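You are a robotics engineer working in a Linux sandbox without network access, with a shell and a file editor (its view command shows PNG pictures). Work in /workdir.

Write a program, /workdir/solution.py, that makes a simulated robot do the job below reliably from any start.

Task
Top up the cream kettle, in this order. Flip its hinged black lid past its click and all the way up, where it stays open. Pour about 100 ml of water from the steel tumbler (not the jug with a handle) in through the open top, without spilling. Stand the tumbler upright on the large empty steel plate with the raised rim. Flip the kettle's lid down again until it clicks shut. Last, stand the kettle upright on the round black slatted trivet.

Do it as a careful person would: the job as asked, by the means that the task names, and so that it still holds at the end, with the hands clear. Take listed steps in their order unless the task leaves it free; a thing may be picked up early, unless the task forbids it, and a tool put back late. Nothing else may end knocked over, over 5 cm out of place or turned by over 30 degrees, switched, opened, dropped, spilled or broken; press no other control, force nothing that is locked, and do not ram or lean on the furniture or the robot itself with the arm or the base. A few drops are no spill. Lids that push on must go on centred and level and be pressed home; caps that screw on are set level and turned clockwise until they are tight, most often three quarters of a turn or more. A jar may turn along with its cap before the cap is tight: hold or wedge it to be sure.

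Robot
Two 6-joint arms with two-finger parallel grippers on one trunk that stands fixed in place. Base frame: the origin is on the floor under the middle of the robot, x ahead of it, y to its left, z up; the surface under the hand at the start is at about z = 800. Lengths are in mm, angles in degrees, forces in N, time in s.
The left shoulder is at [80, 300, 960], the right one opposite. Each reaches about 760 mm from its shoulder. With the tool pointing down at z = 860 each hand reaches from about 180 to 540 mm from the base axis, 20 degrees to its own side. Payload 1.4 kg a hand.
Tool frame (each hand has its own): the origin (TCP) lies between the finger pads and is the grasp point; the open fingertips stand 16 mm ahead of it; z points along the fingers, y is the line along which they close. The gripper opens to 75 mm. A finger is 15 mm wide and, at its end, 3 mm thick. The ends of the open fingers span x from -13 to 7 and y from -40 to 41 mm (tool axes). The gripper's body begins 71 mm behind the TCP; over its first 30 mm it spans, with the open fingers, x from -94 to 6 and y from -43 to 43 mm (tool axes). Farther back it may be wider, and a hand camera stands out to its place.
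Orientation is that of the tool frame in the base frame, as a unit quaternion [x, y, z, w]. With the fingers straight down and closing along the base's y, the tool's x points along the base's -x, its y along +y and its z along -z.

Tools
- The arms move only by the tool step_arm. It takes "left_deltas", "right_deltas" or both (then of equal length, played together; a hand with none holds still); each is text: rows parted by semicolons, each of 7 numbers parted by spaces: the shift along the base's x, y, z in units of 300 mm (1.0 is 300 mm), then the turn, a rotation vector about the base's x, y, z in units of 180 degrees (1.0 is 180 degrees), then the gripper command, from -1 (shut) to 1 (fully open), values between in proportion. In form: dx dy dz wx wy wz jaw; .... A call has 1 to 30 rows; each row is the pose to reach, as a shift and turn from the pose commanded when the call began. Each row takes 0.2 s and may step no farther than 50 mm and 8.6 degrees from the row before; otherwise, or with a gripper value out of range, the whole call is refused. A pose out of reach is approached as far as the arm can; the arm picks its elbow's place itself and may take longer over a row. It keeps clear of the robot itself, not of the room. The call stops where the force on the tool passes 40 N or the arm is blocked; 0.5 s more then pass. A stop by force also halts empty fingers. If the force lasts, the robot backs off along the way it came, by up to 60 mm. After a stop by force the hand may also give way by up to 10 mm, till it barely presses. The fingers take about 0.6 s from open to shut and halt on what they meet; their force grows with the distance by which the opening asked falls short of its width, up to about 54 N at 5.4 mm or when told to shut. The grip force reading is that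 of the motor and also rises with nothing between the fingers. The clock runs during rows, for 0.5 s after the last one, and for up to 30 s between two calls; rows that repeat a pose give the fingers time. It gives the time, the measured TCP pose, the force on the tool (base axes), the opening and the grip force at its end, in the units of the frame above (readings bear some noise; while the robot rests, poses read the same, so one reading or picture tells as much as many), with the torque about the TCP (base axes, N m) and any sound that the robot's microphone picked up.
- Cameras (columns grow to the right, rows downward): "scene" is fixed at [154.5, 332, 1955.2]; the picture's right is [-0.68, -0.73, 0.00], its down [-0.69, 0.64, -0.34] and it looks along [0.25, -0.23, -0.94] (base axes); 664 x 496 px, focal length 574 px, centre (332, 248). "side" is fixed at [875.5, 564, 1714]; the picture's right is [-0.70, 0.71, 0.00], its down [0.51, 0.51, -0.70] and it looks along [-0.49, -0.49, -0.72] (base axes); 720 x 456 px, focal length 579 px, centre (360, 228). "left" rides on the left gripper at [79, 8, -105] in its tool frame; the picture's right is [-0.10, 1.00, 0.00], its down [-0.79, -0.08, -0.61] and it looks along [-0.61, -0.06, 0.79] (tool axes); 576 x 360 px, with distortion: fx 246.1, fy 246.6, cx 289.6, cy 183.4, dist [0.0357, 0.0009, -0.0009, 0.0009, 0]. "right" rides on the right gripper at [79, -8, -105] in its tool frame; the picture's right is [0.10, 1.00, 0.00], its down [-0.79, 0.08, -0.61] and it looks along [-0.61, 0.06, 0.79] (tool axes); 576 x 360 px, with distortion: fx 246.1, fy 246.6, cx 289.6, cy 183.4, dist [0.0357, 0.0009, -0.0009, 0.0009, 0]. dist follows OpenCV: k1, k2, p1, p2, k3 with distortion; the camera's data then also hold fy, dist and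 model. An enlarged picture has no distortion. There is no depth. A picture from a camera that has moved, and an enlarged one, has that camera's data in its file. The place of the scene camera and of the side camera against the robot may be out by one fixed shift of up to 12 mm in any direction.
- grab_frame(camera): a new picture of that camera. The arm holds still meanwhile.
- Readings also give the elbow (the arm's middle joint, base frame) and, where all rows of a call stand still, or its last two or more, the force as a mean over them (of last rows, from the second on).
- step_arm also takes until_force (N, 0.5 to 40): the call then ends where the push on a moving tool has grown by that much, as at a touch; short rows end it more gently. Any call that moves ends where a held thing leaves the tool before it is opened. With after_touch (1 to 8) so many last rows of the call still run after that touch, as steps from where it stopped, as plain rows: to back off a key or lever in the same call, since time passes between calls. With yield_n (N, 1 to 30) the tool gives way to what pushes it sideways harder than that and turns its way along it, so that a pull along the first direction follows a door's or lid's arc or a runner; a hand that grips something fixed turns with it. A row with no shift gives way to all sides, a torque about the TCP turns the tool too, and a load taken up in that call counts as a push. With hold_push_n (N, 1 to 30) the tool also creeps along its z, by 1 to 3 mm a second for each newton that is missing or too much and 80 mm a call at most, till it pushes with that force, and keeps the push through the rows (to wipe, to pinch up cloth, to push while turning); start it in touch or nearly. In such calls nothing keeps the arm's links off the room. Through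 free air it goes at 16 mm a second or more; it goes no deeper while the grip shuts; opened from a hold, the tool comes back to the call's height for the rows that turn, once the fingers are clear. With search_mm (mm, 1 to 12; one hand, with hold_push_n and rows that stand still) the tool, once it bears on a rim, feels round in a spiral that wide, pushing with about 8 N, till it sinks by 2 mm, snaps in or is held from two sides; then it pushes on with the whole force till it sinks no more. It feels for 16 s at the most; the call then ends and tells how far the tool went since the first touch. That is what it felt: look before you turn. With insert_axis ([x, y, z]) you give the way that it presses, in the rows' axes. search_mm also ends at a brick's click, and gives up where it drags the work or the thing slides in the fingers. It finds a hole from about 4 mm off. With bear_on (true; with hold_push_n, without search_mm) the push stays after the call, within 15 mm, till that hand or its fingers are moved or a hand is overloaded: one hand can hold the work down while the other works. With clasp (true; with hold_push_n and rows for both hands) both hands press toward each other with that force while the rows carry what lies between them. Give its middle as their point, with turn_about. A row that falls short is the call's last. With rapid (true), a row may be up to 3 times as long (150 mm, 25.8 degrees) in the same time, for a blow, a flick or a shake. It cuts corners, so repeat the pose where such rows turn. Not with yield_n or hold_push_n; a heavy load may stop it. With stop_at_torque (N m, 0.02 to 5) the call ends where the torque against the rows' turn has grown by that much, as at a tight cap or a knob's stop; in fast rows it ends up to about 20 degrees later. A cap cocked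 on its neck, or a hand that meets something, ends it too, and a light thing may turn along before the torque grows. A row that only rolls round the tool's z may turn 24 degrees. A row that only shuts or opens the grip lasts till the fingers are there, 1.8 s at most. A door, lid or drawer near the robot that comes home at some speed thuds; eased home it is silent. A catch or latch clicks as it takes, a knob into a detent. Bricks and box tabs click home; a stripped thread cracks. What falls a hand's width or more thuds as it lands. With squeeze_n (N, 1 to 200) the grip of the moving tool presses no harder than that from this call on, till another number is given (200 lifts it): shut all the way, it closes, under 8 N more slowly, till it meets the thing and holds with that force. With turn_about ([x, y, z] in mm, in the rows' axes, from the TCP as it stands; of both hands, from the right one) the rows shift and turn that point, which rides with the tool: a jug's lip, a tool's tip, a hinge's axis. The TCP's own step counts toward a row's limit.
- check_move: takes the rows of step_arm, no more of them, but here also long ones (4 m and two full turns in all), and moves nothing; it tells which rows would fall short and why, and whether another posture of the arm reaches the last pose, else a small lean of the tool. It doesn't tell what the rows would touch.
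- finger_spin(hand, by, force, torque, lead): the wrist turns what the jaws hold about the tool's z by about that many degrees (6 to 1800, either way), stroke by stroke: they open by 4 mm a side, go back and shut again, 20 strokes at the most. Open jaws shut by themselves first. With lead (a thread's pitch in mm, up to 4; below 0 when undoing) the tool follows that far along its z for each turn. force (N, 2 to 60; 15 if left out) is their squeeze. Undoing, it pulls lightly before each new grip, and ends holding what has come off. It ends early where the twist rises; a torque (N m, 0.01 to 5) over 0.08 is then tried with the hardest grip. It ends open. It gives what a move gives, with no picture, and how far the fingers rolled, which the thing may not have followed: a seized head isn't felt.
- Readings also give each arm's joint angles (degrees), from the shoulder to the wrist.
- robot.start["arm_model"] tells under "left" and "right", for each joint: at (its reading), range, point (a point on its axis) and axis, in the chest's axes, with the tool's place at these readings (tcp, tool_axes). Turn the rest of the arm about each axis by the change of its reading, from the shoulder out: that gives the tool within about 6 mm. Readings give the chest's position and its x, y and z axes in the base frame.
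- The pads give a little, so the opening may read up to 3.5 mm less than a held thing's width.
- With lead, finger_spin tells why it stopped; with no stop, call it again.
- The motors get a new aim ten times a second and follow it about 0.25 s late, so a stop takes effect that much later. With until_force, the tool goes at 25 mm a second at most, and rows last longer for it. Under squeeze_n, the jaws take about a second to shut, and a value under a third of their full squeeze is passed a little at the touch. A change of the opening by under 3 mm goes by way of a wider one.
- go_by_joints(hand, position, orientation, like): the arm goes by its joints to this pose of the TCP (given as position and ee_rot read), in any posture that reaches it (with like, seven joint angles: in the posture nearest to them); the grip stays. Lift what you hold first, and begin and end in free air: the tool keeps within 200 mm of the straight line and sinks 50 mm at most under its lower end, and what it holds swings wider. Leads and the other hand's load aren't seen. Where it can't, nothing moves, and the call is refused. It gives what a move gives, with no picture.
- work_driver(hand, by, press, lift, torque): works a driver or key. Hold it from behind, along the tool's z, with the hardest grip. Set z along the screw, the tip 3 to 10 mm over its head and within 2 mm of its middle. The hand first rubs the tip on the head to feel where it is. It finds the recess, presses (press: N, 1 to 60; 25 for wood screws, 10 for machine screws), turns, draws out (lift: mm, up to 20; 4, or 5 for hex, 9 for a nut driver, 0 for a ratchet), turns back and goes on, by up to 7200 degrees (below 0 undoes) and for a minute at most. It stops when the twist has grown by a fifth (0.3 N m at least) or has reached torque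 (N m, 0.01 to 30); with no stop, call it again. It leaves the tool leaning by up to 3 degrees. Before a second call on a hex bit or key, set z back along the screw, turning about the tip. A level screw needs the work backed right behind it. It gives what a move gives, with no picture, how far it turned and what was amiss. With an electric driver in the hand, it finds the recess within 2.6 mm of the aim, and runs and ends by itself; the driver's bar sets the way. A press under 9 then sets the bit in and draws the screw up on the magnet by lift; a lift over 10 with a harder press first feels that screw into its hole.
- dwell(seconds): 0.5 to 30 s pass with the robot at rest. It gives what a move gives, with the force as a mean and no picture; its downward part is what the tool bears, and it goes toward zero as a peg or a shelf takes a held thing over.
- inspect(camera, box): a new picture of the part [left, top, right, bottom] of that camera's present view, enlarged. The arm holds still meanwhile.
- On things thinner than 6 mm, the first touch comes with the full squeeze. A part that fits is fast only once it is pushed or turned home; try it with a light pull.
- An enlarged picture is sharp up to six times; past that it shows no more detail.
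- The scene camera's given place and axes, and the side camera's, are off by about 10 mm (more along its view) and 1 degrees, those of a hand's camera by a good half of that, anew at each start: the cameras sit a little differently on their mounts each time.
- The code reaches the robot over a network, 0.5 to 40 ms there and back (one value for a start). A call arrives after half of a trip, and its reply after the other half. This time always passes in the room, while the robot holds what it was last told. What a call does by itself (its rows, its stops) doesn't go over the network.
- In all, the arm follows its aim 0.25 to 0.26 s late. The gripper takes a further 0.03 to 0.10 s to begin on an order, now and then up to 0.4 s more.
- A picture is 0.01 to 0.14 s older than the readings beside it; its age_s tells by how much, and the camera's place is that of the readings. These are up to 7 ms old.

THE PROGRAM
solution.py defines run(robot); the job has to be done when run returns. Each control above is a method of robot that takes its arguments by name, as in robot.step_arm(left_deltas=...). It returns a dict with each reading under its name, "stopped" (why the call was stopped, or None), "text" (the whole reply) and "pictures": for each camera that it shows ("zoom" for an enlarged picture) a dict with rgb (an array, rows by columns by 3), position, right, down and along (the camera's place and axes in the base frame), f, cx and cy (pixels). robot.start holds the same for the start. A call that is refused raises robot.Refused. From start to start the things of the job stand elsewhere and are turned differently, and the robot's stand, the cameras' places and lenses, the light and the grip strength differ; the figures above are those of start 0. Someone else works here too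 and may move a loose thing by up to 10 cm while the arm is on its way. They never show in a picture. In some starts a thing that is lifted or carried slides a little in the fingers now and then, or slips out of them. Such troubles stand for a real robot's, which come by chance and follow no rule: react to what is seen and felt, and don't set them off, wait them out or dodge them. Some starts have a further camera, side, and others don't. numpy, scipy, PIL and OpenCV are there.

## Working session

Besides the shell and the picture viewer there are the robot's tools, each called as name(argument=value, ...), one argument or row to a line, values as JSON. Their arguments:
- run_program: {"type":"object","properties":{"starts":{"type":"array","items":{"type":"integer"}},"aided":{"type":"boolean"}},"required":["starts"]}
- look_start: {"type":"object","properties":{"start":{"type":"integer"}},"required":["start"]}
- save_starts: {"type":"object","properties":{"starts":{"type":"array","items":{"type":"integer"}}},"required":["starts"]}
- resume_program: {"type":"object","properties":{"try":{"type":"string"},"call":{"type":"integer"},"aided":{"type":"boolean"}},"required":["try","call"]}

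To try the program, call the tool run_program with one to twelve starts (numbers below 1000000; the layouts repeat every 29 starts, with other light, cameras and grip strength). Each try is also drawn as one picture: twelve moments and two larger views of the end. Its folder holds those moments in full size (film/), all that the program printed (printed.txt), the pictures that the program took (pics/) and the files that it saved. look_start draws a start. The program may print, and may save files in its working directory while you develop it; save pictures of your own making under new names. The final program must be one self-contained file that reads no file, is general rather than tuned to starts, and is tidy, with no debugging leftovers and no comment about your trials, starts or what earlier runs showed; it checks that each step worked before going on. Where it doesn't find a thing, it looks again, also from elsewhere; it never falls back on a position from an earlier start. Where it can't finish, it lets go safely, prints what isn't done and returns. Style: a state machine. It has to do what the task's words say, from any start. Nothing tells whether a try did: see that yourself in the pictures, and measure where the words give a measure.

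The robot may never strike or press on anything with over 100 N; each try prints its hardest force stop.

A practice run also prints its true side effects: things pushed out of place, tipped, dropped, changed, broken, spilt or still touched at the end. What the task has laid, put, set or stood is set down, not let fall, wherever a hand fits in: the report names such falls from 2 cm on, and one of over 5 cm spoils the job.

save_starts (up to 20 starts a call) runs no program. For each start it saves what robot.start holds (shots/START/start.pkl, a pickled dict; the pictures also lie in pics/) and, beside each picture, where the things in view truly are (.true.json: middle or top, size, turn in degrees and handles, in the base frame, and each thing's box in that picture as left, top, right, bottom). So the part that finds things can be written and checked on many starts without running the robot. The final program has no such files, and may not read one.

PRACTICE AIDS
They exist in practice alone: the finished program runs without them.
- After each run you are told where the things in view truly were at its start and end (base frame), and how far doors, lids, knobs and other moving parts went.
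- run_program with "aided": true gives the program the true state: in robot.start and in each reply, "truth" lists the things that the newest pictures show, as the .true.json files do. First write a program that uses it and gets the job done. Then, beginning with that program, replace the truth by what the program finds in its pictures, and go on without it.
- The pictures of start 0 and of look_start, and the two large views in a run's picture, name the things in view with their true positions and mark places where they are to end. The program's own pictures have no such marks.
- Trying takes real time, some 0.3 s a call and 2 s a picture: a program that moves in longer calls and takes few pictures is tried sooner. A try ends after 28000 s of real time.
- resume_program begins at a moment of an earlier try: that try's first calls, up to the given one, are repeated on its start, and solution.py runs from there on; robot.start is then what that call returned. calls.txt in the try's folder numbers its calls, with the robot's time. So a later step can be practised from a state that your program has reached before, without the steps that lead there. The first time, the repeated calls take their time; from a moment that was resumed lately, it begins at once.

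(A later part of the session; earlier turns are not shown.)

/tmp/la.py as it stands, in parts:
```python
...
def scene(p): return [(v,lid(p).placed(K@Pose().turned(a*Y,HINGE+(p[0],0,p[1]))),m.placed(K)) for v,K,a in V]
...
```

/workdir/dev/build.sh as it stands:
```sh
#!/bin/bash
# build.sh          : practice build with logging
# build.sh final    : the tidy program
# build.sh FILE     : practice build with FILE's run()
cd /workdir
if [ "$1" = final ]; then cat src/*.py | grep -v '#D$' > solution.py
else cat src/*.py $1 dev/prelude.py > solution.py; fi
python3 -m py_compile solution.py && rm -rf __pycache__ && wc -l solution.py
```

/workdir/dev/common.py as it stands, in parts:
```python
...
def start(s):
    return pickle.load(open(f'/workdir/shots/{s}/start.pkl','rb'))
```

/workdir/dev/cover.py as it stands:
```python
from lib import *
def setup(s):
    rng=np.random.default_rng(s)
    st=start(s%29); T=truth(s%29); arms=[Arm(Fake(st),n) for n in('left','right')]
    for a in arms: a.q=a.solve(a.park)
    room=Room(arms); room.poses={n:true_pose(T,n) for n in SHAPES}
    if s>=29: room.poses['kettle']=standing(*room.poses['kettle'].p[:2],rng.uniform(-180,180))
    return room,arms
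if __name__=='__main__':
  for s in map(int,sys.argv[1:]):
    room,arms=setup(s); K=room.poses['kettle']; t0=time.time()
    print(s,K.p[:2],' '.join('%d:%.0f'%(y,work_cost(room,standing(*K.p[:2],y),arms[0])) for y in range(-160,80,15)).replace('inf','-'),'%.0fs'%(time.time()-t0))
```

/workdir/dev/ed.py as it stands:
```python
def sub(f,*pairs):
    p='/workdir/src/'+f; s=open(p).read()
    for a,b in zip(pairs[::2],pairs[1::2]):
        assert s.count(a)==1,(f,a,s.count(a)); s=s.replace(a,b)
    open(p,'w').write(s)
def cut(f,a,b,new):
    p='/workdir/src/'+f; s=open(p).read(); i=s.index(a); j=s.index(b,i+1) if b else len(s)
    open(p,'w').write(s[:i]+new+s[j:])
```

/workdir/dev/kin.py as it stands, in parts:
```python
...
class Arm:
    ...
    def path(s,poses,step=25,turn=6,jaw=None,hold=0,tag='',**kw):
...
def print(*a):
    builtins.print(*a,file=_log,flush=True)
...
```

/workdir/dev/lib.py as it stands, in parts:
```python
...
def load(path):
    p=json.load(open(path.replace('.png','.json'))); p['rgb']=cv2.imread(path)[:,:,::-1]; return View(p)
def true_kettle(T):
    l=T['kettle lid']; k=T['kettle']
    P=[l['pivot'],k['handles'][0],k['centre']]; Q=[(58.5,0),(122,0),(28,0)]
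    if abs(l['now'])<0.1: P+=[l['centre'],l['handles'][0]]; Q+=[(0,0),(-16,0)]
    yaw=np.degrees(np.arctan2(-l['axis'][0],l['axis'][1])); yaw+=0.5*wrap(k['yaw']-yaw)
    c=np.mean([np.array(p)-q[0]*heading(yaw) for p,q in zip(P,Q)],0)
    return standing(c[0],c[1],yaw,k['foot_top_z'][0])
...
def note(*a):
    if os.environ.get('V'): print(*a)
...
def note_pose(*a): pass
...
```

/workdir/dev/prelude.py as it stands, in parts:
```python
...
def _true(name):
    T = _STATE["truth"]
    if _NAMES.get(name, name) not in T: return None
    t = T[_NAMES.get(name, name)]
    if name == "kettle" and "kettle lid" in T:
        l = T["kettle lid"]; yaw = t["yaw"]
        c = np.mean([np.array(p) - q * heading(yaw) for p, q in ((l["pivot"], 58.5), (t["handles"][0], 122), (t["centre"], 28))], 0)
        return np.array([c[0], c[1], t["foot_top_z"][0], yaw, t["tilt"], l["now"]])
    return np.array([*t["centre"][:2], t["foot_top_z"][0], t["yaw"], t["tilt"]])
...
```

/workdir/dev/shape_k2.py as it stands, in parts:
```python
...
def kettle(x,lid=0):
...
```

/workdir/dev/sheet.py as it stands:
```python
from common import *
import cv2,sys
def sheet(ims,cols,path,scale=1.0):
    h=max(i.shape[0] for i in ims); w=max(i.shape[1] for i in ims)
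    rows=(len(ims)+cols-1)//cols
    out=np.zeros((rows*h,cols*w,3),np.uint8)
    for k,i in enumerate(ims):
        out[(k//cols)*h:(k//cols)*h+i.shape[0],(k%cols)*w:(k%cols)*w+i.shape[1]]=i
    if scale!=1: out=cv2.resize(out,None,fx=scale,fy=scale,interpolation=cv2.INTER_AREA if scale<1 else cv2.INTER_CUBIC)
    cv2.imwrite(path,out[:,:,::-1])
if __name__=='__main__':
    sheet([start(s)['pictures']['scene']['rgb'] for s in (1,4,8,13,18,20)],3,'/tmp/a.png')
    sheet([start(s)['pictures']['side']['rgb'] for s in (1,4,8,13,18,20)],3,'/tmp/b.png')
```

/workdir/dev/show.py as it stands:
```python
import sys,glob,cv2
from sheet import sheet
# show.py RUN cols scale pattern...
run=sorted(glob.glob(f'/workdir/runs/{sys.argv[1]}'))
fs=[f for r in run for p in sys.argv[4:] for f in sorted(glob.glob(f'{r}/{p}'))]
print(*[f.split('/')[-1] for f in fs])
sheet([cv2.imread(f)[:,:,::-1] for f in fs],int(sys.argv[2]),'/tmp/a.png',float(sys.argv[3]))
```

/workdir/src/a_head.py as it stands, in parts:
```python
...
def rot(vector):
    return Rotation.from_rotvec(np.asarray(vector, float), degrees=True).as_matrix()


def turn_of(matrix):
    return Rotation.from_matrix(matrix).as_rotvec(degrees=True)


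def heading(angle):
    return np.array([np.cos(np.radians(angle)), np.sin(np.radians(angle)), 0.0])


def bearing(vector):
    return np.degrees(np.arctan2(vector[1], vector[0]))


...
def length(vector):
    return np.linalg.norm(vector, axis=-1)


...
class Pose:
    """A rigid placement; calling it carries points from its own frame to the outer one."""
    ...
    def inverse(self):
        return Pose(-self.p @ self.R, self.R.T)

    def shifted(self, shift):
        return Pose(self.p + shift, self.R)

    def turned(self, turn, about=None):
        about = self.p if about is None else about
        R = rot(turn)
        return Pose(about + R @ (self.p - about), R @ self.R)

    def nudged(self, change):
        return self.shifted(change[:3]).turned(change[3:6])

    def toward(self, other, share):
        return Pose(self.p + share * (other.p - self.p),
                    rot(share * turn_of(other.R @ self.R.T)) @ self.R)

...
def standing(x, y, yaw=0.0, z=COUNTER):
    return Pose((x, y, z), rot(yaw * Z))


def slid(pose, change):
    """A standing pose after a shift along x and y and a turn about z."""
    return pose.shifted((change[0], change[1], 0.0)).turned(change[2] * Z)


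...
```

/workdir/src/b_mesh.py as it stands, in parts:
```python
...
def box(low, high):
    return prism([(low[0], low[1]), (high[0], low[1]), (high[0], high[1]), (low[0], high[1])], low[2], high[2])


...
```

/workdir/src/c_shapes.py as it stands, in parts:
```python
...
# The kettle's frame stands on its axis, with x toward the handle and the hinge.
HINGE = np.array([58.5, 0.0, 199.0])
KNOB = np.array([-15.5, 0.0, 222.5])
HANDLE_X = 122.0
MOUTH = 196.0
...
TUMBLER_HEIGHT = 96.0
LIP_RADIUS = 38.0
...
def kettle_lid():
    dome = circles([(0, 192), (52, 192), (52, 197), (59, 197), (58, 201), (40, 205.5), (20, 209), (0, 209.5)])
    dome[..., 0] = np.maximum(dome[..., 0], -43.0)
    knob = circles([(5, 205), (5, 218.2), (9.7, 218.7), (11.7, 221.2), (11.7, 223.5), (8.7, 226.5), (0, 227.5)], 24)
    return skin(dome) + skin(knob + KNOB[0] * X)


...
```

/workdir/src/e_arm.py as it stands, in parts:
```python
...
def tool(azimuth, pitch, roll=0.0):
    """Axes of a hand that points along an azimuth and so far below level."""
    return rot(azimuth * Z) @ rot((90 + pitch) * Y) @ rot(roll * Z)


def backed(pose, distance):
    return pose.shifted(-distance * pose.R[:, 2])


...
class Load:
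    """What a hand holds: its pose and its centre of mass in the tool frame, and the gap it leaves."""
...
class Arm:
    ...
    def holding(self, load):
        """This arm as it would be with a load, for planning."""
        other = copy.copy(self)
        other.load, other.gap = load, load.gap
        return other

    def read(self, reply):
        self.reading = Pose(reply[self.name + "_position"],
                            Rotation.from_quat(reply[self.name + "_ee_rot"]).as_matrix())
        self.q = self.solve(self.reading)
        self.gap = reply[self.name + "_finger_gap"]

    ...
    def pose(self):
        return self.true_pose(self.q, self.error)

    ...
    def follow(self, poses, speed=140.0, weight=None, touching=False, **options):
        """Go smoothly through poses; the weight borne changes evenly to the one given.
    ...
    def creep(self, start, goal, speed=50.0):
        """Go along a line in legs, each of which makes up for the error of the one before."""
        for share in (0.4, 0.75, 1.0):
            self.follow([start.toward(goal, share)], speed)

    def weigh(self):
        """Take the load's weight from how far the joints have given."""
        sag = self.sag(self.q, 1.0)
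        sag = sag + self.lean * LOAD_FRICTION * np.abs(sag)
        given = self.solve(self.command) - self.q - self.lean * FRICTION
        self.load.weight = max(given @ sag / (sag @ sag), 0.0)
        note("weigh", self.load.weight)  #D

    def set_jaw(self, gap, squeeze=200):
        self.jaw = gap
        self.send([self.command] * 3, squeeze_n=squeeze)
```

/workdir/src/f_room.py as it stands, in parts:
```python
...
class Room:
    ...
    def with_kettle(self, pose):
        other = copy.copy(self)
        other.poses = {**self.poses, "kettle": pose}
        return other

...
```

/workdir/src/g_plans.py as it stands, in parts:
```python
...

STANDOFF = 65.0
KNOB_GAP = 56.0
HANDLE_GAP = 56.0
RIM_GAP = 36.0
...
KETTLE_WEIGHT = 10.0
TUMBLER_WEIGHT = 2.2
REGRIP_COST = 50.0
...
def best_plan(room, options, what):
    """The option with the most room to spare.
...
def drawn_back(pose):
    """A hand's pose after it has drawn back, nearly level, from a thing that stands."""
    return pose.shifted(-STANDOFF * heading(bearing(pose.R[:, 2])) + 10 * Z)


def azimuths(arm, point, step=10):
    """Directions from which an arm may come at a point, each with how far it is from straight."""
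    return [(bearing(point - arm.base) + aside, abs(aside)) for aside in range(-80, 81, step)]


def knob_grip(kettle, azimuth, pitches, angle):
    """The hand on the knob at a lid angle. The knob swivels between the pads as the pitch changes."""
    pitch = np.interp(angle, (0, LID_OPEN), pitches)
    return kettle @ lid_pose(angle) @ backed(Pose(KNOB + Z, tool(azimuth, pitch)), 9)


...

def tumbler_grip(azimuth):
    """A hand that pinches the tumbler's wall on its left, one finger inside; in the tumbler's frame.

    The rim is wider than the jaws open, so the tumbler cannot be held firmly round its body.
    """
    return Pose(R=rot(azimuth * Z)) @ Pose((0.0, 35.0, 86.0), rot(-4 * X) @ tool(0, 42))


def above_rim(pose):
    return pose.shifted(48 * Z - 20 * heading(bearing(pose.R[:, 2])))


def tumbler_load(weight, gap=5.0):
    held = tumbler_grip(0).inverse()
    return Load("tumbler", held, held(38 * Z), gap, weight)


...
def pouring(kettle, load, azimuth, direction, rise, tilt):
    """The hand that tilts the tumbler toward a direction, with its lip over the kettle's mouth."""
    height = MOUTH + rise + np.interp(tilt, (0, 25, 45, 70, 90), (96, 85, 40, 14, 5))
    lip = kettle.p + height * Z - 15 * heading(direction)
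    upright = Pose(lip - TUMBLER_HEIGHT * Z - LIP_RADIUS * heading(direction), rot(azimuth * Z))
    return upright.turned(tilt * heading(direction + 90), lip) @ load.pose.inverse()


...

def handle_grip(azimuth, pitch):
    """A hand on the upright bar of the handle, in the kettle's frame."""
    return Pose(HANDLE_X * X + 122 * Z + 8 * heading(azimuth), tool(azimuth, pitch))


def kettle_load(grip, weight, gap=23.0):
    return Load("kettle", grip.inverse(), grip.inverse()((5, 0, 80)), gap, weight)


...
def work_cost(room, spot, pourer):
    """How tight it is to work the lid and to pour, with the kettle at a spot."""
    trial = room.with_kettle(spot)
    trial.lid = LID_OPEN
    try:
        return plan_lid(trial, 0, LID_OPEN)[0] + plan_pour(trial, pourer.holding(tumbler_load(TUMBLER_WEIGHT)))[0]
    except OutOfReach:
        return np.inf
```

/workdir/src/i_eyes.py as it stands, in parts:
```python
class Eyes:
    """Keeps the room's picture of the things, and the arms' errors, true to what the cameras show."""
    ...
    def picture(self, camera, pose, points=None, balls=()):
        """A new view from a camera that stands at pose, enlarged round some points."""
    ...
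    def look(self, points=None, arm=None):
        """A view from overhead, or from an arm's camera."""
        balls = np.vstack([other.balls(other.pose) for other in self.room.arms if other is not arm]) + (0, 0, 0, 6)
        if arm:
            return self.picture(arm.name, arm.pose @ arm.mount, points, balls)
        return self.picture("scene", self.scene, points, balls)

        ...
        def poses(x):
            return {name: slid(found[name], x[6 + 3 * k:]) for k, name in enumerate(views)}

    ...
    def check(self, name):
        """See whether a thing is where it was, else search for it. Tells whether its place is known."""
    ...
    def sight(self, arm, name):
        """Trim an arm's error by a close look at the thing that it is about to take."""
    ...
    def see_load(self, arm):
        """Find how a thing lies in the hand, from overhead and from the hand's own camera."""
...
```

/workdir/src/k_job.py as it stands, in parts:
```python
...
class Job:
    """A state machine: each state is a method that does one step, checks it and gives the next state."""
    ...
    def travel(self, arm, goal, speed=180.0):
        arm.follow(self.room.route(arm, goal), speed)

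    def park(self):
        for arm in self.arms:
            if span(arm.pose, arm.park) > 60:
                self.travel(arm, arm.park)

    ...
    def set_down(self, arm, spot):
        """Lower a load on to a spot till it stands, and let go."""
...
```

View /tmp/a.png

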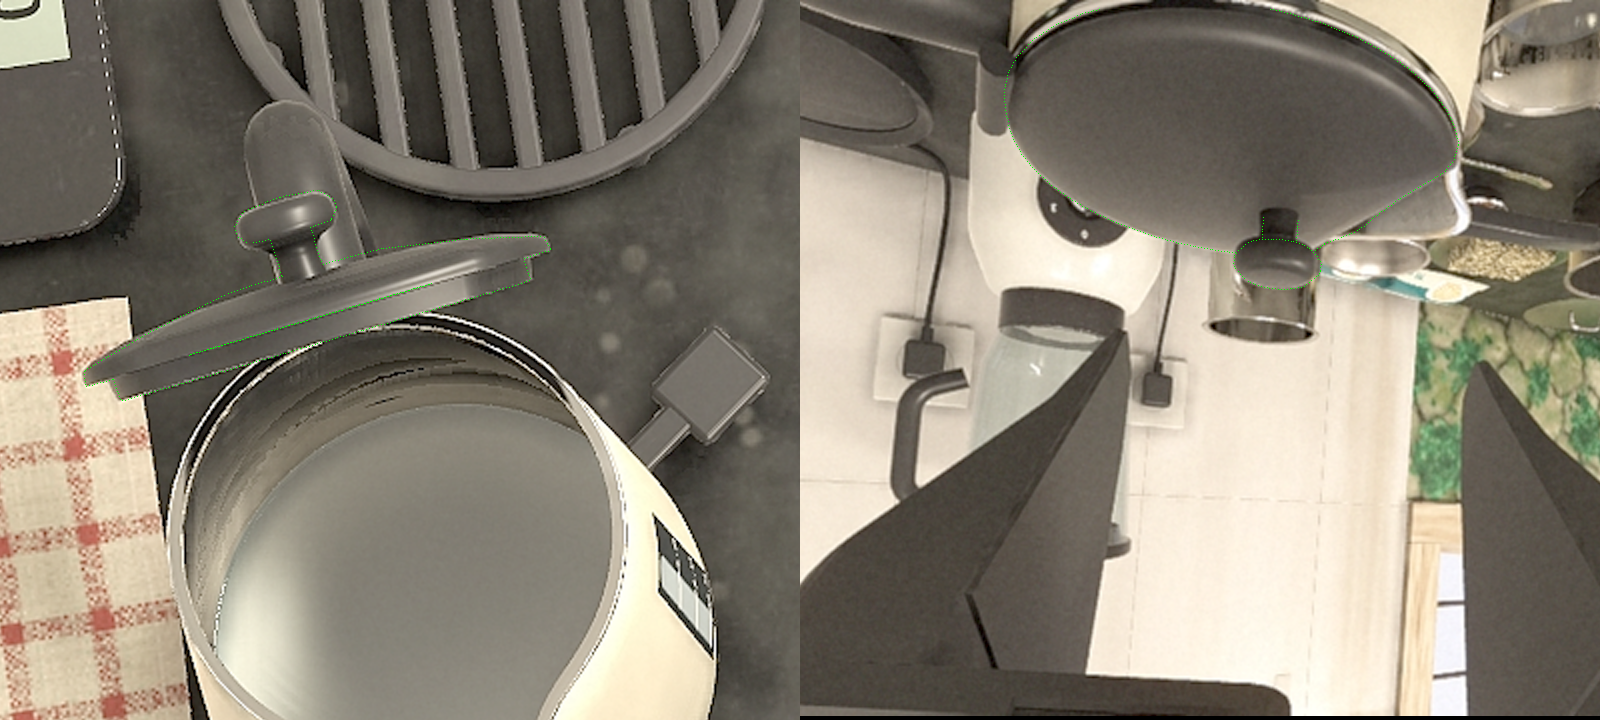

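```bash
cd /workdir && python3 - <<'E'
import sys; sys.path.insert(0,'dev')
from ed import *
sub('c_shapes.py','[58.5, 0.0, 199.0]','[61.7, 0.0, 199.0]','[-15.5, 0.0, 222.5]','[-13.2, 0.0, 222.5]',
 '[(0, 192), (52, 192), (52, 197), (59, 197), (58, 201), (40, 205.5), (20, 209), (0, 209.5)]','[(0, 191.3), (52, 191.3), (52, 197), (59, 197), (58, 201), (40, 205.3), (20, 208.5), (0, 209.3)]',
 '-43.0','-42.2','(9.7, 218.7), (11.7, 221.2), (11.7, 223.5), (8.7, 226.5), (0, 227.5)','(10.4, 218.7), (12.3, 221.2), (12.3, 223.3), (9.4, 226.3), (0, 227.2)')
for f,a,b in (('dev/lib.py','[(58.5,0),(122,0),(28,0)]','[(60.7,0),(124.2,0),(30.2,0)]'),('dev/lib.py','[(0,0),(-16,0)]','[(2.2,0),(-13.8,0)]'),('dev/prelude.py','58.5), (t["handles"][0], 122), (t["centre"], 28)','60.7), (t["handles"][0], 124.2), (t["centre"], 30.2)')):
    s=open(f).read(); assert a in s; open(f,'w').write(s.replace(a,b))
sub('g_plans.py','Pose((0.0, 35.0, 86.0), rot(-4 * X) @ tool(0, 42))','Pose((0.0, 34.0, 86.0), rot(-13 * X) @ tool(0, 42))',
 '''    lip = kettle.p + height * Z - 15 * heading(direction)''','''    lip = kettle.p + height * Z + LIP_AHEAD * heading(direction)''','STANDOFF = 65.0','STANDOFF = 65.0\nLIP_AHEAD = -15.0')
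E
cat > /tmp/x.py <<'E'
WAY,SPEED,RISE=-110,130,25
def run(robot):
    job=Job(robot); L,R=job.arms; room=job.room; eyes=job.eyes
    L.offsets=L.error=np.r_[1.4,.6,.4,.4,2.4,.3,0,0,0]; R.error=np.r_[-1.5,2.5,-1.9,4.4,0,1.3,0,0,0]
    L.mount=(L.reading.inverse()@eyes.frames['left'].pose).nudged(np.r_[12.1,16.6,-8.3,.4,.1,-.1]); eyes.scene=eyes.scene.nudged(np.r_[-7.6,4.3,-23.3,.3,.9,-.4])
    room.poses=dict(kettle=standing(524.5,17,-82),tumbler=standing(542,171),plate=standing(450,414),trivet=standing(480,-210,90)); room.lid=74.6
    g=tumbler_grip(-20).shifted(room.poses['tumbler'].p); near=above_rim(g)
    job.travel(L,near); eyes.sight(L,'tumbler'); L.jaw=RIM_GAP; L.follow([near]); L.creep(near,g); note_pose('at','tumbler',g)
    L.set_jaw(0); note_pose('grip','tumbler',g)
    L.load=tumbler_load(0,L.gap); L.follow([g.shifted(50*Z)],45,weight=2.3); eyes.see_load(L)
    h=L.load.pose.inverse(); note('held',h.p,turn_of(h.R@tumbler_grip(0).R.T))
    tilted=lambda t: pouring(room.poses['kettle'],L.load,AZ,AZ+WAY,RISE,t)
    AZ=-20
    job.travel(L,tilted(30),110); L.follow([tilted(33)],60)
    L.follow([tilted(t) for t in (40,48,58,66)],SPEED); note_pose('tilt','tumbler',L.pose@L.load.pose)
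    side=lambda b: eyes.picture('side',eyes.frames['side'].pose,b.points)
    for k in range(3):
        side(box((470,-30,950),(620,110,1100))); robot.dwell(seconds=0.7)
    L.follow([tilted(t) for t in (55,45,35,30)],130)
    job.travel(L,Pose((400,330,1100),tumbler_grip(0).R),110)
    side(box((470,-60,800),(680,200,1000))); eyes.look(box((470,-60,800),(680,200,900)).points)
_E=Eyes.__init__
def _init(s,robot,room):
    robot.start['pictures']={c:robot.grab_frame(camera=c)['pictures'][c] for c in('scene','side','left')}; _E(s,robot,room)
Eyes.__init__=_init
E
dev/build.sh /tmp/x.py
```

```text
1489 solution.py
```

resume_program(
  try="011_start24",
  call=44,
  aided=true,
)

```text
start 24: the program ran to its end; ended at 119 s after 26 calls; force stops 0; side effects: tumbler is still touched; picture: runs/014_start24/film.png
truly, at the start (base frame, mm): kettle lid middle [521.0, 17.0, 999.0], turned to -0.0 degrees (shut 0.0, open 82.0); steel tumbler middle [542.0, 171.0, 848.0], turned -22.0 degrees; kettle middle [520.0, -11.0, 898.0], turned -90.0 degrees; rimmed steel plate middle [450.0, 414.0, 811.0], turned -87.0 degrees; trivet middle [480.0, -210.0, 809.0], turned -90.0 degrees; kitchen scale tare button middle [629.0, -270.0, 819.0], slid to -0.0 (shut 0.0, open 2.0); spoon middle [632.0, 345.0, 809.0], turned -88.0 degrees; kettle switch middle [423.0, -35.0, 822.0], turned to -0.0 degrees (shut 0.0, open 14.0); school tiffin box lid middle [685.0, 175.0, 852.0], turned -90.0 degrees; school tiffin box middle [685.0, 175.0, 828.0], turned -90.0 degrees; kitchen scale middle [715.0, -215.0, 809.0], turned -90.0 degrees; noodle saucepan middle [699.0, 432.0, 846.0], turned -87.0 degrees; fork middle [748.0, 315.0, 811.0], turned -90.0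 degrees; masala cup middle [805.0, 375.0, 811.0], turned -90.0 degrees; checked dish cloth middle [714.0, -7.0, 802.0], its own corners [[610.0, 95.0, 804.0], [612.0, -111.0, 801.0], [819.0, -107.0, 801.0], [815.0, 95.0, 801.0]], 100% lying open
truly, at the end (base frame, mm): kettle lid middle [531.0, -27.0, 1055.0], turned to 74.4 degrees (shut 0.0, open 82.0); steel tumbler middle [405.0, 294.0, 1053.0], turned -1.0 degrees; kettle middle [528.0, -13.0, 898.0], turned -82.0 degrees; rimmed steel plate middle [450.0, 414.0, 811.0], turned -87.0 degrees; trivet middle [480.0, -210.0, 809.0], turned -90.0 degrees; spoon middle [632.0, 345.0, 809.0], turned -88.0 degrees; school tiffin box lid middle [685.0, 175.0, 852.0], turned -90.0 degrees; kettle switch middle [436.0, -50.0, 822.0], turned to 0.0 degrees (shut 0.0, open 14.0); noodle saucepan middle [699.0, 432.0, 846.0], turned -87.0 degrees; school tiffin box middle [685.0, 175.0, 828.0], turned -90.0 degrees
truly, parts that move: kettle lid turns from 0 (shut) to 82 (open) degrees: -0 at the start, -0 to 74.6 on the way, 74.4 at the end; kitchen scale tare button slides from 0 (shut) to 2 (open) mm: -0 at the start, -0 to -0 on the way, -0 at the end; kettle switch turns from 0 (shut) to 14 (open) degrees: -0 at the start, -0 to -0 on the way, 0 at the end; blender speed dial turns from 0 (shut) to 120 (open) degrees: 0 at the start, 0 to 0 on the way, 0 at the end
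```

```bash
cd /workdir && cut -c1-200 runs/014_start24/log.txt; python3 dev/show.py '014*' 3 0.7 $(cd runs/014_start24; ls pics/*zoom.png | tail -5)
```

```text
[4 92s]    mv l [536.9 212.5 934.8] e [ 0.3 -0.9  0.8] [ 0.1 -0.5  0.1] F [-4.3  0.1  0.2] gap 75.1 w 
[5 92s] sight left tumbler [-0.9  2.1 -3.1] [79.8]
[6 93s]    mv l [538.  212.7 935.5] e [ 1.4 -0.7  1.5] [-0.2 -0.2 -0.1] F [-1.2 -0.7  2.3] gap 36.0 w 
[7 95s]    mv l [543.4 210.  915.3] e [0.  0.7 0.5] [-0.2  0.  -0.1] F [1.4 0.6 1.7] gap 36.0 w 
[8 96s]    mv l [548.5 204.7 896.7] e [-0.8 -0.9 -1.3] [0.4 0.2 0.1] F [-0.8  0.9  0. ] gap 36.0 w 
[9 97s]    mv l [553.  203.2 886.1] e [-0.6  0.2  0.1] [0.  0.1 0.1] F [-1.9  0.2  1.3] gap 36.0 w 
[9 97s] at tumbler [553.6 202.9 886.  174.  130.7] TRUE [542. 171. 800. -22.   0.]
[10 99s]    mv l [554.4 202.5 887.6] e [ 0.8 -0.4  1.6] [-0.3 -0.5  0.1] F [-1.1 -0.5  2.5] gap 8.5 w 
[10 99s] grip tumbler [553.6 202.9 886.  174.  130.7] TRUE [545. 173. 800. -21.   0.]
[11 101s]    mv l [554.8 203.6 928.2] e [ 1.1  0.6 -7.8] [ 0.1  1.2 -0.1] F [ 1.4 -0.2 -5. ] gap 8.5 w 2.3
[13 101s] see_load tumbler [542.9 173.6 838.7 -19.5   1.5] [ 1.3  0.8 -3.3  0.8 -0.   0.6 -0.8 -0.1 -0. ] [92.5 75.5] TRUE [543. 174. 837. -21.   2.]
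[13 101s] held [-1.  32.8 89.2] [-0.7 -0.3 -0.6]
[14 105s]    mv l [ 566.5   84.2 1122.4] e [ 1.4 -0.2 -0.8] [ 0.   0.1 -0.4] F [ 3.8 -1.4 -1.3] gap 8.2 w 2.3
[15 107s]    mv l [ 564.1   82.4 1121.1] e [-0.  -0.8  1.5] [ 0.1 -0.4  0.2] F [ 0.4  0.3 -2.9] gap 7.8 w 2.3
[16 109s]    mv l [ 545.8   62.6 1102.7] e [-0.9  0.2  3.7] [-0.3 -0.7 -0.3] F [ 4.  -2.4 -0.6] gap 7.5 w 2.3
[16 109s] tilt tumbler [ 600.5  107.1 1039.   -32.    66.2] TRUE [574.  70. 992. -38.  67.]
[23 115s]    mv l [ 564.4   84.7 1134.6] e [-0.7  0.3 11.4] [-0.3 -1.3 -0.1] F [-5.3  3.  -5.1] gap 7.5 w 2.3
[24 119s]    mv l [ 402.1  329.7 1093.6] e [ 2.1 -0.3 -6.4] [ 0.   0.2 -0.8] F [ 3.  -0.3  1.4] gap 7.5 w 2.3
[26 119s] END cpu 1.51
077_zoom.png 079_zoom.png 082_zoom.png 087_zoom.png 088_zoom.png
```

View /tmp/a.png

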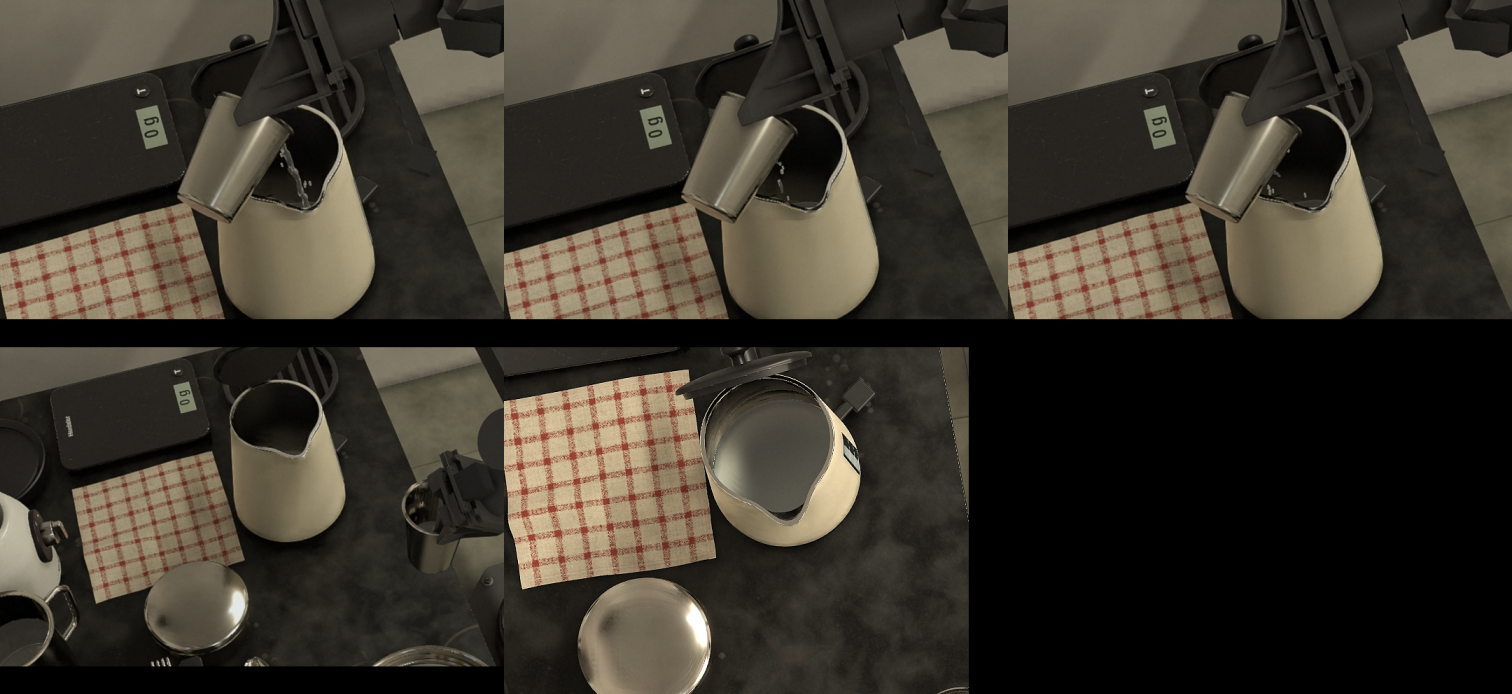

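```bash
cd /workdir && python3 - <<'E'
import sys; sys.path.insert(0,'dev')
from ed import *
sub('g_plans.py','\nLIP_AHEAD = -15.0','','TUMBLER_WEIGHT = 2.2','TUMBLER_WEIGHT = 2.4')
cut('g_plans.py','def tumbler_grip','def handle_grip','''def tumbler_grip(arm, azimuth):
    """A hand that pinches the tumbler's wall on the arm's own side, in the tumbler's frame.

    The rim is wider than the jaws open, so the tumbler cannot be held firmly round its body.
    """
    return Pose(R=rot(azimuth * Z)) @ Pose((0.0, 34.0 * arm.side, 86.0), rot(-13.5 * arm.side * X) @ tool(0, 42))


def above_rim(pose):
    return pose.shifted(48 * Z - 20 * heading(bearing(pose.R[:, 2])))


def tumbler_load(arm, weight):
    held = tumbler_grip(arm, 0).shifted(2 * Z).inverse()
    return Load("tumbler", held, held(38 * Z), 8.0, weight)


def plan_tumbler(room, arm, foot):
    """The azimuth from which an arm takes the tumbler from a place, or sets it down there."""
    def options():
        for azimuth, aside in azimuths(arm, foot, 8):
            grip = tumbler_grip(arm, azimuth).shifted(foot)
            checks = [(pose, 30, dict(touch=["tumbler", "plate", "counter"], gap=RIM_GAP))
                      for pose in (grip, above_rim(grip), grip.shifted(100 * Z))]
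            yield 0.1 * aside + 0.3 * max(abs(azimuth) - 40, 0), arm, checks, azimuth

    return best_plan(room, options(), "reach the tumbler's place")


def pouring(kettle, load, azimuth, direction, rise, forward, tilt):
    """The hand that tilts the tumbler toward a direction, with its lip over the kettle's mouth.

    The lip is raised by rise, and kept off the lid by being so far forward, toward the spout.
    """
    height = MOUTH + rise + np.interp(tilt, (0, 25, 45, 70, 90), (96, 85, 40, 14, 5))
    lip = kettle((-forward, 0, height)) - 15 * heading(direction)
    upright = Pose(lip - TUMBLER_HEIGHT * Z - LIP_RADIUS * heading(direction), rot(azimuth * Z))
    return upright.turned(tilt * heading(direction + 90), lip) @ load.pose.inverse()


def plan_pour(room, arm):
    """Azimuth, direction, rise and forward for pouring."""
    kettle = room.poses["kettle"]

    def options():
        for (azimuth, aside), way, rise, forward in product(azimuths(arm, kettle.p), (90, 105, 120, 135),
                                                            (22, 40), (5, 18)):
            plan = azimuth, azimuth - way * arm.side, rise, forward
            checks = [(pouring(kettle, arm.load, *plan, tilt), 30, {}) for tilt in (70, 55, 42, 28)]
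            yield 0.05 * aside + 0.2 * abs(way - 105) + 0.4 * (rise - 22) + 0.3 * (forward - 5), arm, checks, plan

    return best_plan(room, options(), "pour")


''')
sub('g_plans.py','pourer.holding(tumbler_load(TUMBLER_WEIGHT))','pourer.holding(tumbler_load(pourer, TUMBLER_WEIGHT))')
E
cat > /tmp/c.py <<'E'
import sys; sys.path.insert(0,'dev')
from cover import *
room,arms=setup(0); L=arms[0]; del room.poses['tumbler']
def f(g,*a):
    try: return '%3.0f'%g(*a)[0]
    except OutOfReach: return '  -'
Y_=range(-170,70,15)
print(' '*16,*['%7d'%y for y in Y_])
for xy in eval(sys.argv[1]):
    row=[]; t=time.time()
    for y in Y_:
        r=room.with_kettle(standing(*xy,y)); r.lid=82
        row.append(f(plan_lid,r,0,82)+'/'+f(plan_pour,r,L.holding(tumbler_load(L,2.4))))
    print('%4d %4d d=%d '%(*xy,length(np.array(xy)-L.base[:2])),*row,'%.0fs'%(time.time()-t))
E
python3 /tmp/c.py "[(460,-20),(500,-50),(540,58),(520,-100)]" > /tmp/1.txt & python3 /tmp/c.py "[(550,-128),(570,-33),(620,-33),(571,-155)]" >/tmp/2.txt; wait; cat /tmp/1.txt /tmp/2.txt
```

```text
                    -170    -155    -140    -125    -110     -95     -80     -65     -50     -35     -20      -5      10      25      40      55
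 460  -20 d=512    0/ 75   0/ 20   0/  9   0/  9   2/  7   1/  5   1/  4   2/  4   3/  5   5/  8   -/ 16   -/ 49   -/  -  10/  -   2/  -   2/  - 8s
 500  -50 d=562    0/  -   0/ 93   0/ 35   0/ 10   2/  8   1/  5   1/  7   2/  4   3/  5  11/  8   -/ 23   -/ 68   -/  -  26/  -   5/  -   2/  - 7s
 540   58 d=537    0/  -   0/ 97   0/ 43   0/ 11   0/  9   1/  7   0/  5   1/  3   2/  5  12/  5   -/  9   -/ 24   -/ 66   -/  -   9/  -   2/  - 8s
 520 -100 d=609    0/  -   0/  -   0/  -   0/ 67   1/ 21   1/ 11   2/ 11   3/ 12   5/ 17  71/ 44   -/103   -/  -   -/  -  47/  -   6/  -   2/  - 5s
                    -170    -155    -140    -125    -110     -95     -80     -65     -50     -35     -20      -5      10      25      40      55
 550 -128 d=650    0/  -   0/  -   0/  -   1/  -   1/  -   0/  -   2/  -   3/  -   5/  -   -/  -   -/  -   -/  -   -/  -   -/  -   9/  -   4/  - 4s
 570  -33 d=609    0/  -   0/  -   0/  -   0/  -   1/ 35   0/ 13   0/ 11   2/ 12   5/ 13  42/ 26   -/ 67   -/  -   -/  -   -/  -  10/  -   3/  - 5s
 620  -33 d=651    3/  -   3/  -   3/  -   3/  -   4/  -   3/  -   3/  -   4/  -   9/  -   -/  -   -/  -   -/  -   -/  -   -/  -   -/  -   8/  - 4s
 571 -155 d=684    0/  -   0/  -   0/  -   2/  -   1/  -   0/  -   2/  -   2/  -   9/  -   -/  -   -/  -   -/  -   -/  -   -/  -   -/  -  28/  - 4s
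```

```bash
cd /workdir && sed -i 's/Pose((0.0, 34.0 \* arm.side, 86.0), rot(-13.5 \* arm.side \* X) @ tool(0, 42))/Pose((3.0, 33.5 * arm.side, 86.0), rot(-13.5 * arm.side * X) @ tool(0, 32))/' src/g_plans.py
python3 /tmp/c.py "[(460,-20),(500,-50),(540,58),(520,-100)]" > /tmp/1.txt & python3 /tmp/c.py "[(550,-128),(570,-33),(620,-33),(571,-155)]" >/tmp/2.txt; wait; cat /tmp/1.txt /tmp/2.txt
```

```text
                    -170    -155    -140    -125    -110     -95     -80     -65     -50     -35     -20      -5      10      25      40      55
 460  -20 d=512    0/ 63   0/ 16   0/  5   0/  5   2/  3   1/  1   1/  2   2/  2   3/  3   5/  6   -/ 12   -/ 30   -/ 68  10/  -   2/  -   2/  - 9s
 500  -50 d=562    0/ 80   0/ 26   0/ 19   0/  8   2/  4   1/  1   1/  2   2/  2   3/  3  11/  6   -/ 10   -/ 28   -/ 83  26/  -   5/  -   2/  - 8s
 540   58 d=537    0/  -   0/ 47   0/ 31   0/  8   0/  5   1/  2   0/  2   1/  1   2/  2  12/  4   -/  6   -/ 12   -/ 36   -/ 79   9/  -   2/  - 8s
 520 -100 d=609    0/  -   0/117   0/ 20   0/  9   1/  7   1/  4   2/  4   3/  3   5/  5  71/  6   -/ 19   -/ 52   -/  -  47/  -   6/  -   2/  - 7s
                    -170    -155    -140    -125    -110     -95     -80     -65     -50     -35     -20      -5      10      25      40      55
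 550 -128 d=650    0/  -   0/  -   0/  -   1/ 49   1/ 16   0/ 11   2/ 11   3/ 12   5/ 18   -/ 34   -/ 79   -/  -   -/  -   -/  -   9/  -   4/  - 5s
 570  -33 d=609    0/  -   0/  -   0/ 46   0/ 13   1/  8   0/  3   0/  4   2/  4   5/  5  42/  6   -/ 12   -/ 30   -/  -   -/  -  10/  -   3/  - 7s
 620  -33 d=651    3/  -   3/  -   3/  -   3/  -   4/ 36   3/ 12   3/ 11   4/ 12   9/ 13   -/ 22   -/ 45   -/114   -/  -   -/  -   -/  -   8/  - 5s
 571 -155 d=684    0/  -   0/  -   0/  -   2/  -   1/  -   0/  -   2/  -   2/  -   9/  -   -/  -   -/  -   -/  -   -/  -   -/  -   -/  -  28/  - 4s
```

```bash
cd /workdir && cat > /tmp/x.py <<'E'
def run(robot):
    job=Job(robot); L,R=job.arms; room=job.room; eyes=job.eyes
    L.offsets=L.error=np.r_[1.4,.6,.4,.4,2.4,.3,0,0,0]; R.error=np.r_[-1.5,2.5,-1.9,4.4,0,1.3,0,0,0]
    R.mount=(R.reading.inverse()@eyes.frames['right'].pose).nudged(np.r_[-10.8,-.7,4.2,0,-.1,0]); eyes.scene=eyes.scene.nudged(np.r_[-7.6,4.3,-23.3,.3,.9,-.4])
    room.poses=dict(kettle=standing(520.9,18.2,-90.3),tumbler=standing(542,171),plate=standing(450,414),trivet=standing(480,-210,90)); room.lid=0
    def reach(near,g,gap):
        R.jaw=gap; job.travel(R,near); eyes.sight(R,'kettle'); R.creep(near,g)
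    K=room.poses['kettle']; az=bearing(K.p-R.base)+30-K.yaw
    way=[knob_grip(slid(K,(0,0,t)),az,(40,40),0) for t in np.linspace(0,-60,7)]
    reach(backed(way[0],STANDOFF),way[0],KNOB_GAP); R.set_jaw(0); note_pose('grip','kettle',K)
    R.follow(way[1:],130); note_pose('turned','kettle',K)
    R.follow(way[::-1][1:],130); note_pose('turned','kettle',K)
    R.set_jaw(KNOB_GAP); R.follow([backed(R.pose,STANDOFF)],80); job.park(); eyes.check('kettle')
    K=room.poses['kettle']; az=25-K.yaw
    way=[knob_grip(K,az,(38,38),a) for a in np.linspace(0,92,15)]
    reach(backed(way[0],STANDOFF),way[0],KNOB_GAP); R.set_jaw(0,12); note_pose('grip','kettle',K)
    R.follow(way[1:3],70); note_pose('a bit','kettle',K)
    R.follow(way[3:],90,touching=True); note_pose('open','kettle',K)
    R.set_jaw(KNOB_GAP); note_pose('let go','kettle',K)
    R.follow([backed(R.pose,50).shifted(30*K.R[:,0])],70); note_pose('back','kettle',K); room.lid=82
    job.park(); eyes.check('kettle'); K=room.poses['kettle']
    way=[knob_grip(K,az,(38,38),a) for a in np.linspace(82,0,15)]
    reach(backed(way[0],STANDOFF),way[0],KNOB_GAP); R.set_jaw(0,12); note_pose('grip','kettle',K)
    R.follow(way[1:],90); note_pose('shut','kettle',K)
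    for d in (12,25):
        R.follow([way[-1].shifted(-d*Z)],40,touching=True); note_pose('shut','kettle',K)
    R.follow([way[-1]],60,touching=True)
    R.set_jaw(KNOB_GAP); R.follow([backed(R.pose,STANDOFF)],80); room.lid=0; job.park(); eyes.check('kettle'); K=room.poses['kettle']
    grip=handle_grip(150,20); g=K@grip
    reach(drawn_back(g),g,HANDLE_GAP); R.set_jaw(0); note_pose('grip','kettle',K)
    R.load=kettle_load(grip,0,R.gap); R.follow([g.shifted(35*Z)],45,weight=10); R.weigh(); eyes.see_load(R)
    R.follow([K.shifted(43*Z)@R.load.pose.inverse()],45); eyes.see_load(R)
    spot=standing(480,-210,-120,818)
    R.follow([K.shifted(43*Z).toward(spot.shifted(25*Z),s)@R.load.pose.inverse() for s in (.25,.5,.75,1)],90); eyes.see_load(R); eyes.check('trivet')
    job.set_down(R,spot); job.park(); eyes.check('kettle')
_E=Eyes.__init__
def _init(s,robot,room):
    robot.start['pictures']={c:robot.grab_frame(camera=c)['pictures'][c] for c in('scene','side','right')}; _E(s,robot,room)
Eyes.__init__=_init
E
dev/build.sh /tmp/x.py
```

```text
1505 solution.py
```

resume_program(
  try="011_start24",
  call=29,
  aided=true,
)

```text
start 24: the program crashed; ended at 149 s after 50 calls; force stops 0; side effects: kettle is still touched; picture: runs/015_start24/film.png
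truly, at the start (base frame, mm): kettle lid middle [521.0, 17.0, 999.0], turned to -0.0 degrees (shut 0.0, open 82.0); steel tumbler middle [542.0, 171.0, 848.0], turned -22.0 degrees; kettle middle [520.0, -11.0, 898.0], turned -90.0 degrees; rimmed steel plate middle [450.0, 414.0, 811.0], turned -87.0 degrees; trivet middle [480.0, -210.0, 809.0], turned -90.0 degrees; kitchen scale tare button middle [629.0, -270.0, 819.0], slid to -0.0 (shut 0.0, open 2.0); spoon middle [632.0, 345.0, 809.0], turned -88.0 degrees; kettle switch middle [423.0, -35.0, 822.0], turned to -0.0 degrees (shut 0.0, open 14.0); school tiffin box lid middle [685.0, 175.0, 852.0], turned -90.0 degrees; school tiffin box middle [685.0, 175.0, 828.0], turned -90.0 degrees; kitchen scale middle [715.0, -215.0, 809.0], turned -90.0 degrees; noodle saucepan middle [699.0, 432.0, 846.0], turned -87.0 degrees; fork middle [748.0, 315.0, 811.0], turned -90.0 degrees; masala cup middle [805.0, 375.0, 811.0], turned -90.0 degrees; checked dish cloth middle [714.0, -7.0, 802.0], its own corners [[610.0, 95.0, 804.0], [612.0, -111.0, 801.0], [819.0, -107.0, 801.0], [815.0, 95.0, 801.0]], 100% lying open
truly, at the end (base frame, mm): kettle lid middle [534.0, 26.0, 1012.0], turned to -0.0 degrees (shut 0.0, open 82.0); steel tumbler middle [542.0, 171.0, 848.0], turned -22.0 degrees; kettle middle [510.0, -31.0, 928.0], turned -90.0 degrees; rimmed steel plate middle [450.0, 414.0, 811.0], turned -87.0 degrees; trivet middle [480.0, -210.0, 809.0], turned -90.0 degrees; kettle switch middle [399.0, -69.0, 886.0], turned to -0.0 degrees (shut 0.0, open 14.0); kitchen scale tare button middle [629.0, -270.0, 819.0], slid to -0.0 (shut 0.0, open 2.0); checked dish cloth middle [714.0, -7.0, 802.0],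 its own corners [[610.0, 95.0, 804.0], [612.0, -111.0, 801.0], [819.0, -107.0, 801.0], [815.0, 95.0, 801.0]], 100% lying open; kitchen scale middle [715.0, -215.0, 809.0], turned -90.0 degrees; school tiffin box lid middle [685.0, 175.0, 852.0], turned -90.0 degrees; school tiffin box middle [685.0, 175.0, 828.0], turned -90.0 degrees; blender speed dial middle [842.0, 25.0, 885.0], turned to 0.0 degrees (shut 0.0, open 120.0); blender jug middle [935.0, 0.0, 1053.0], turned -90.0 degrees; blender middle [935.0, 25.0, 875.0], turned -90.0 degrees; spoon middle [632.0, 345.0, 809.0], turned -88.0 degrees; kettle base middle [935.0, -177.0, 811.0], turned -90.0 degrees
truly, parts that move: kettle lid turns from 0 (shut) to 82 (open) degrees: -0 at the start, -0 to 82 on the way, -0 at the end; kitchen scale tare button slides from 0 (shut) to 2 (open) mm: -0 at the start, -0 to -0 on the way, -0 at the end; kettle switch turns from 0 (shut) to 14 (open) degrees: -0 at the start, -0 to -0 on the way, -0 at the end; blender speed dial turns from 0 (shut) to 120 (open) degrees: 0 at the start, 0 to 0 on the way, 0 at the end
Traceback (most recent call last):
  File "solution.py", line 1504, in run
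    try: _run(_Robot(robot))
         ~~~~^^^^^^^^^^^^^^^
  File "solution.py", line 1451, in run
    R.load=kettle_load(grip,0,R.gap); R.follow([g.shifted(35*Z)],45,weight=10); R.weigh(); eyes.see_load(R)
                                                                                           ~~~~~~~~~~~~~^^^
  File "solution.py", line 1208, in see_load
    raise Trouble(f"the {load.name} is not seen in the hand")
<run_path>.Trouble: the kettle is not seen in the hand
```

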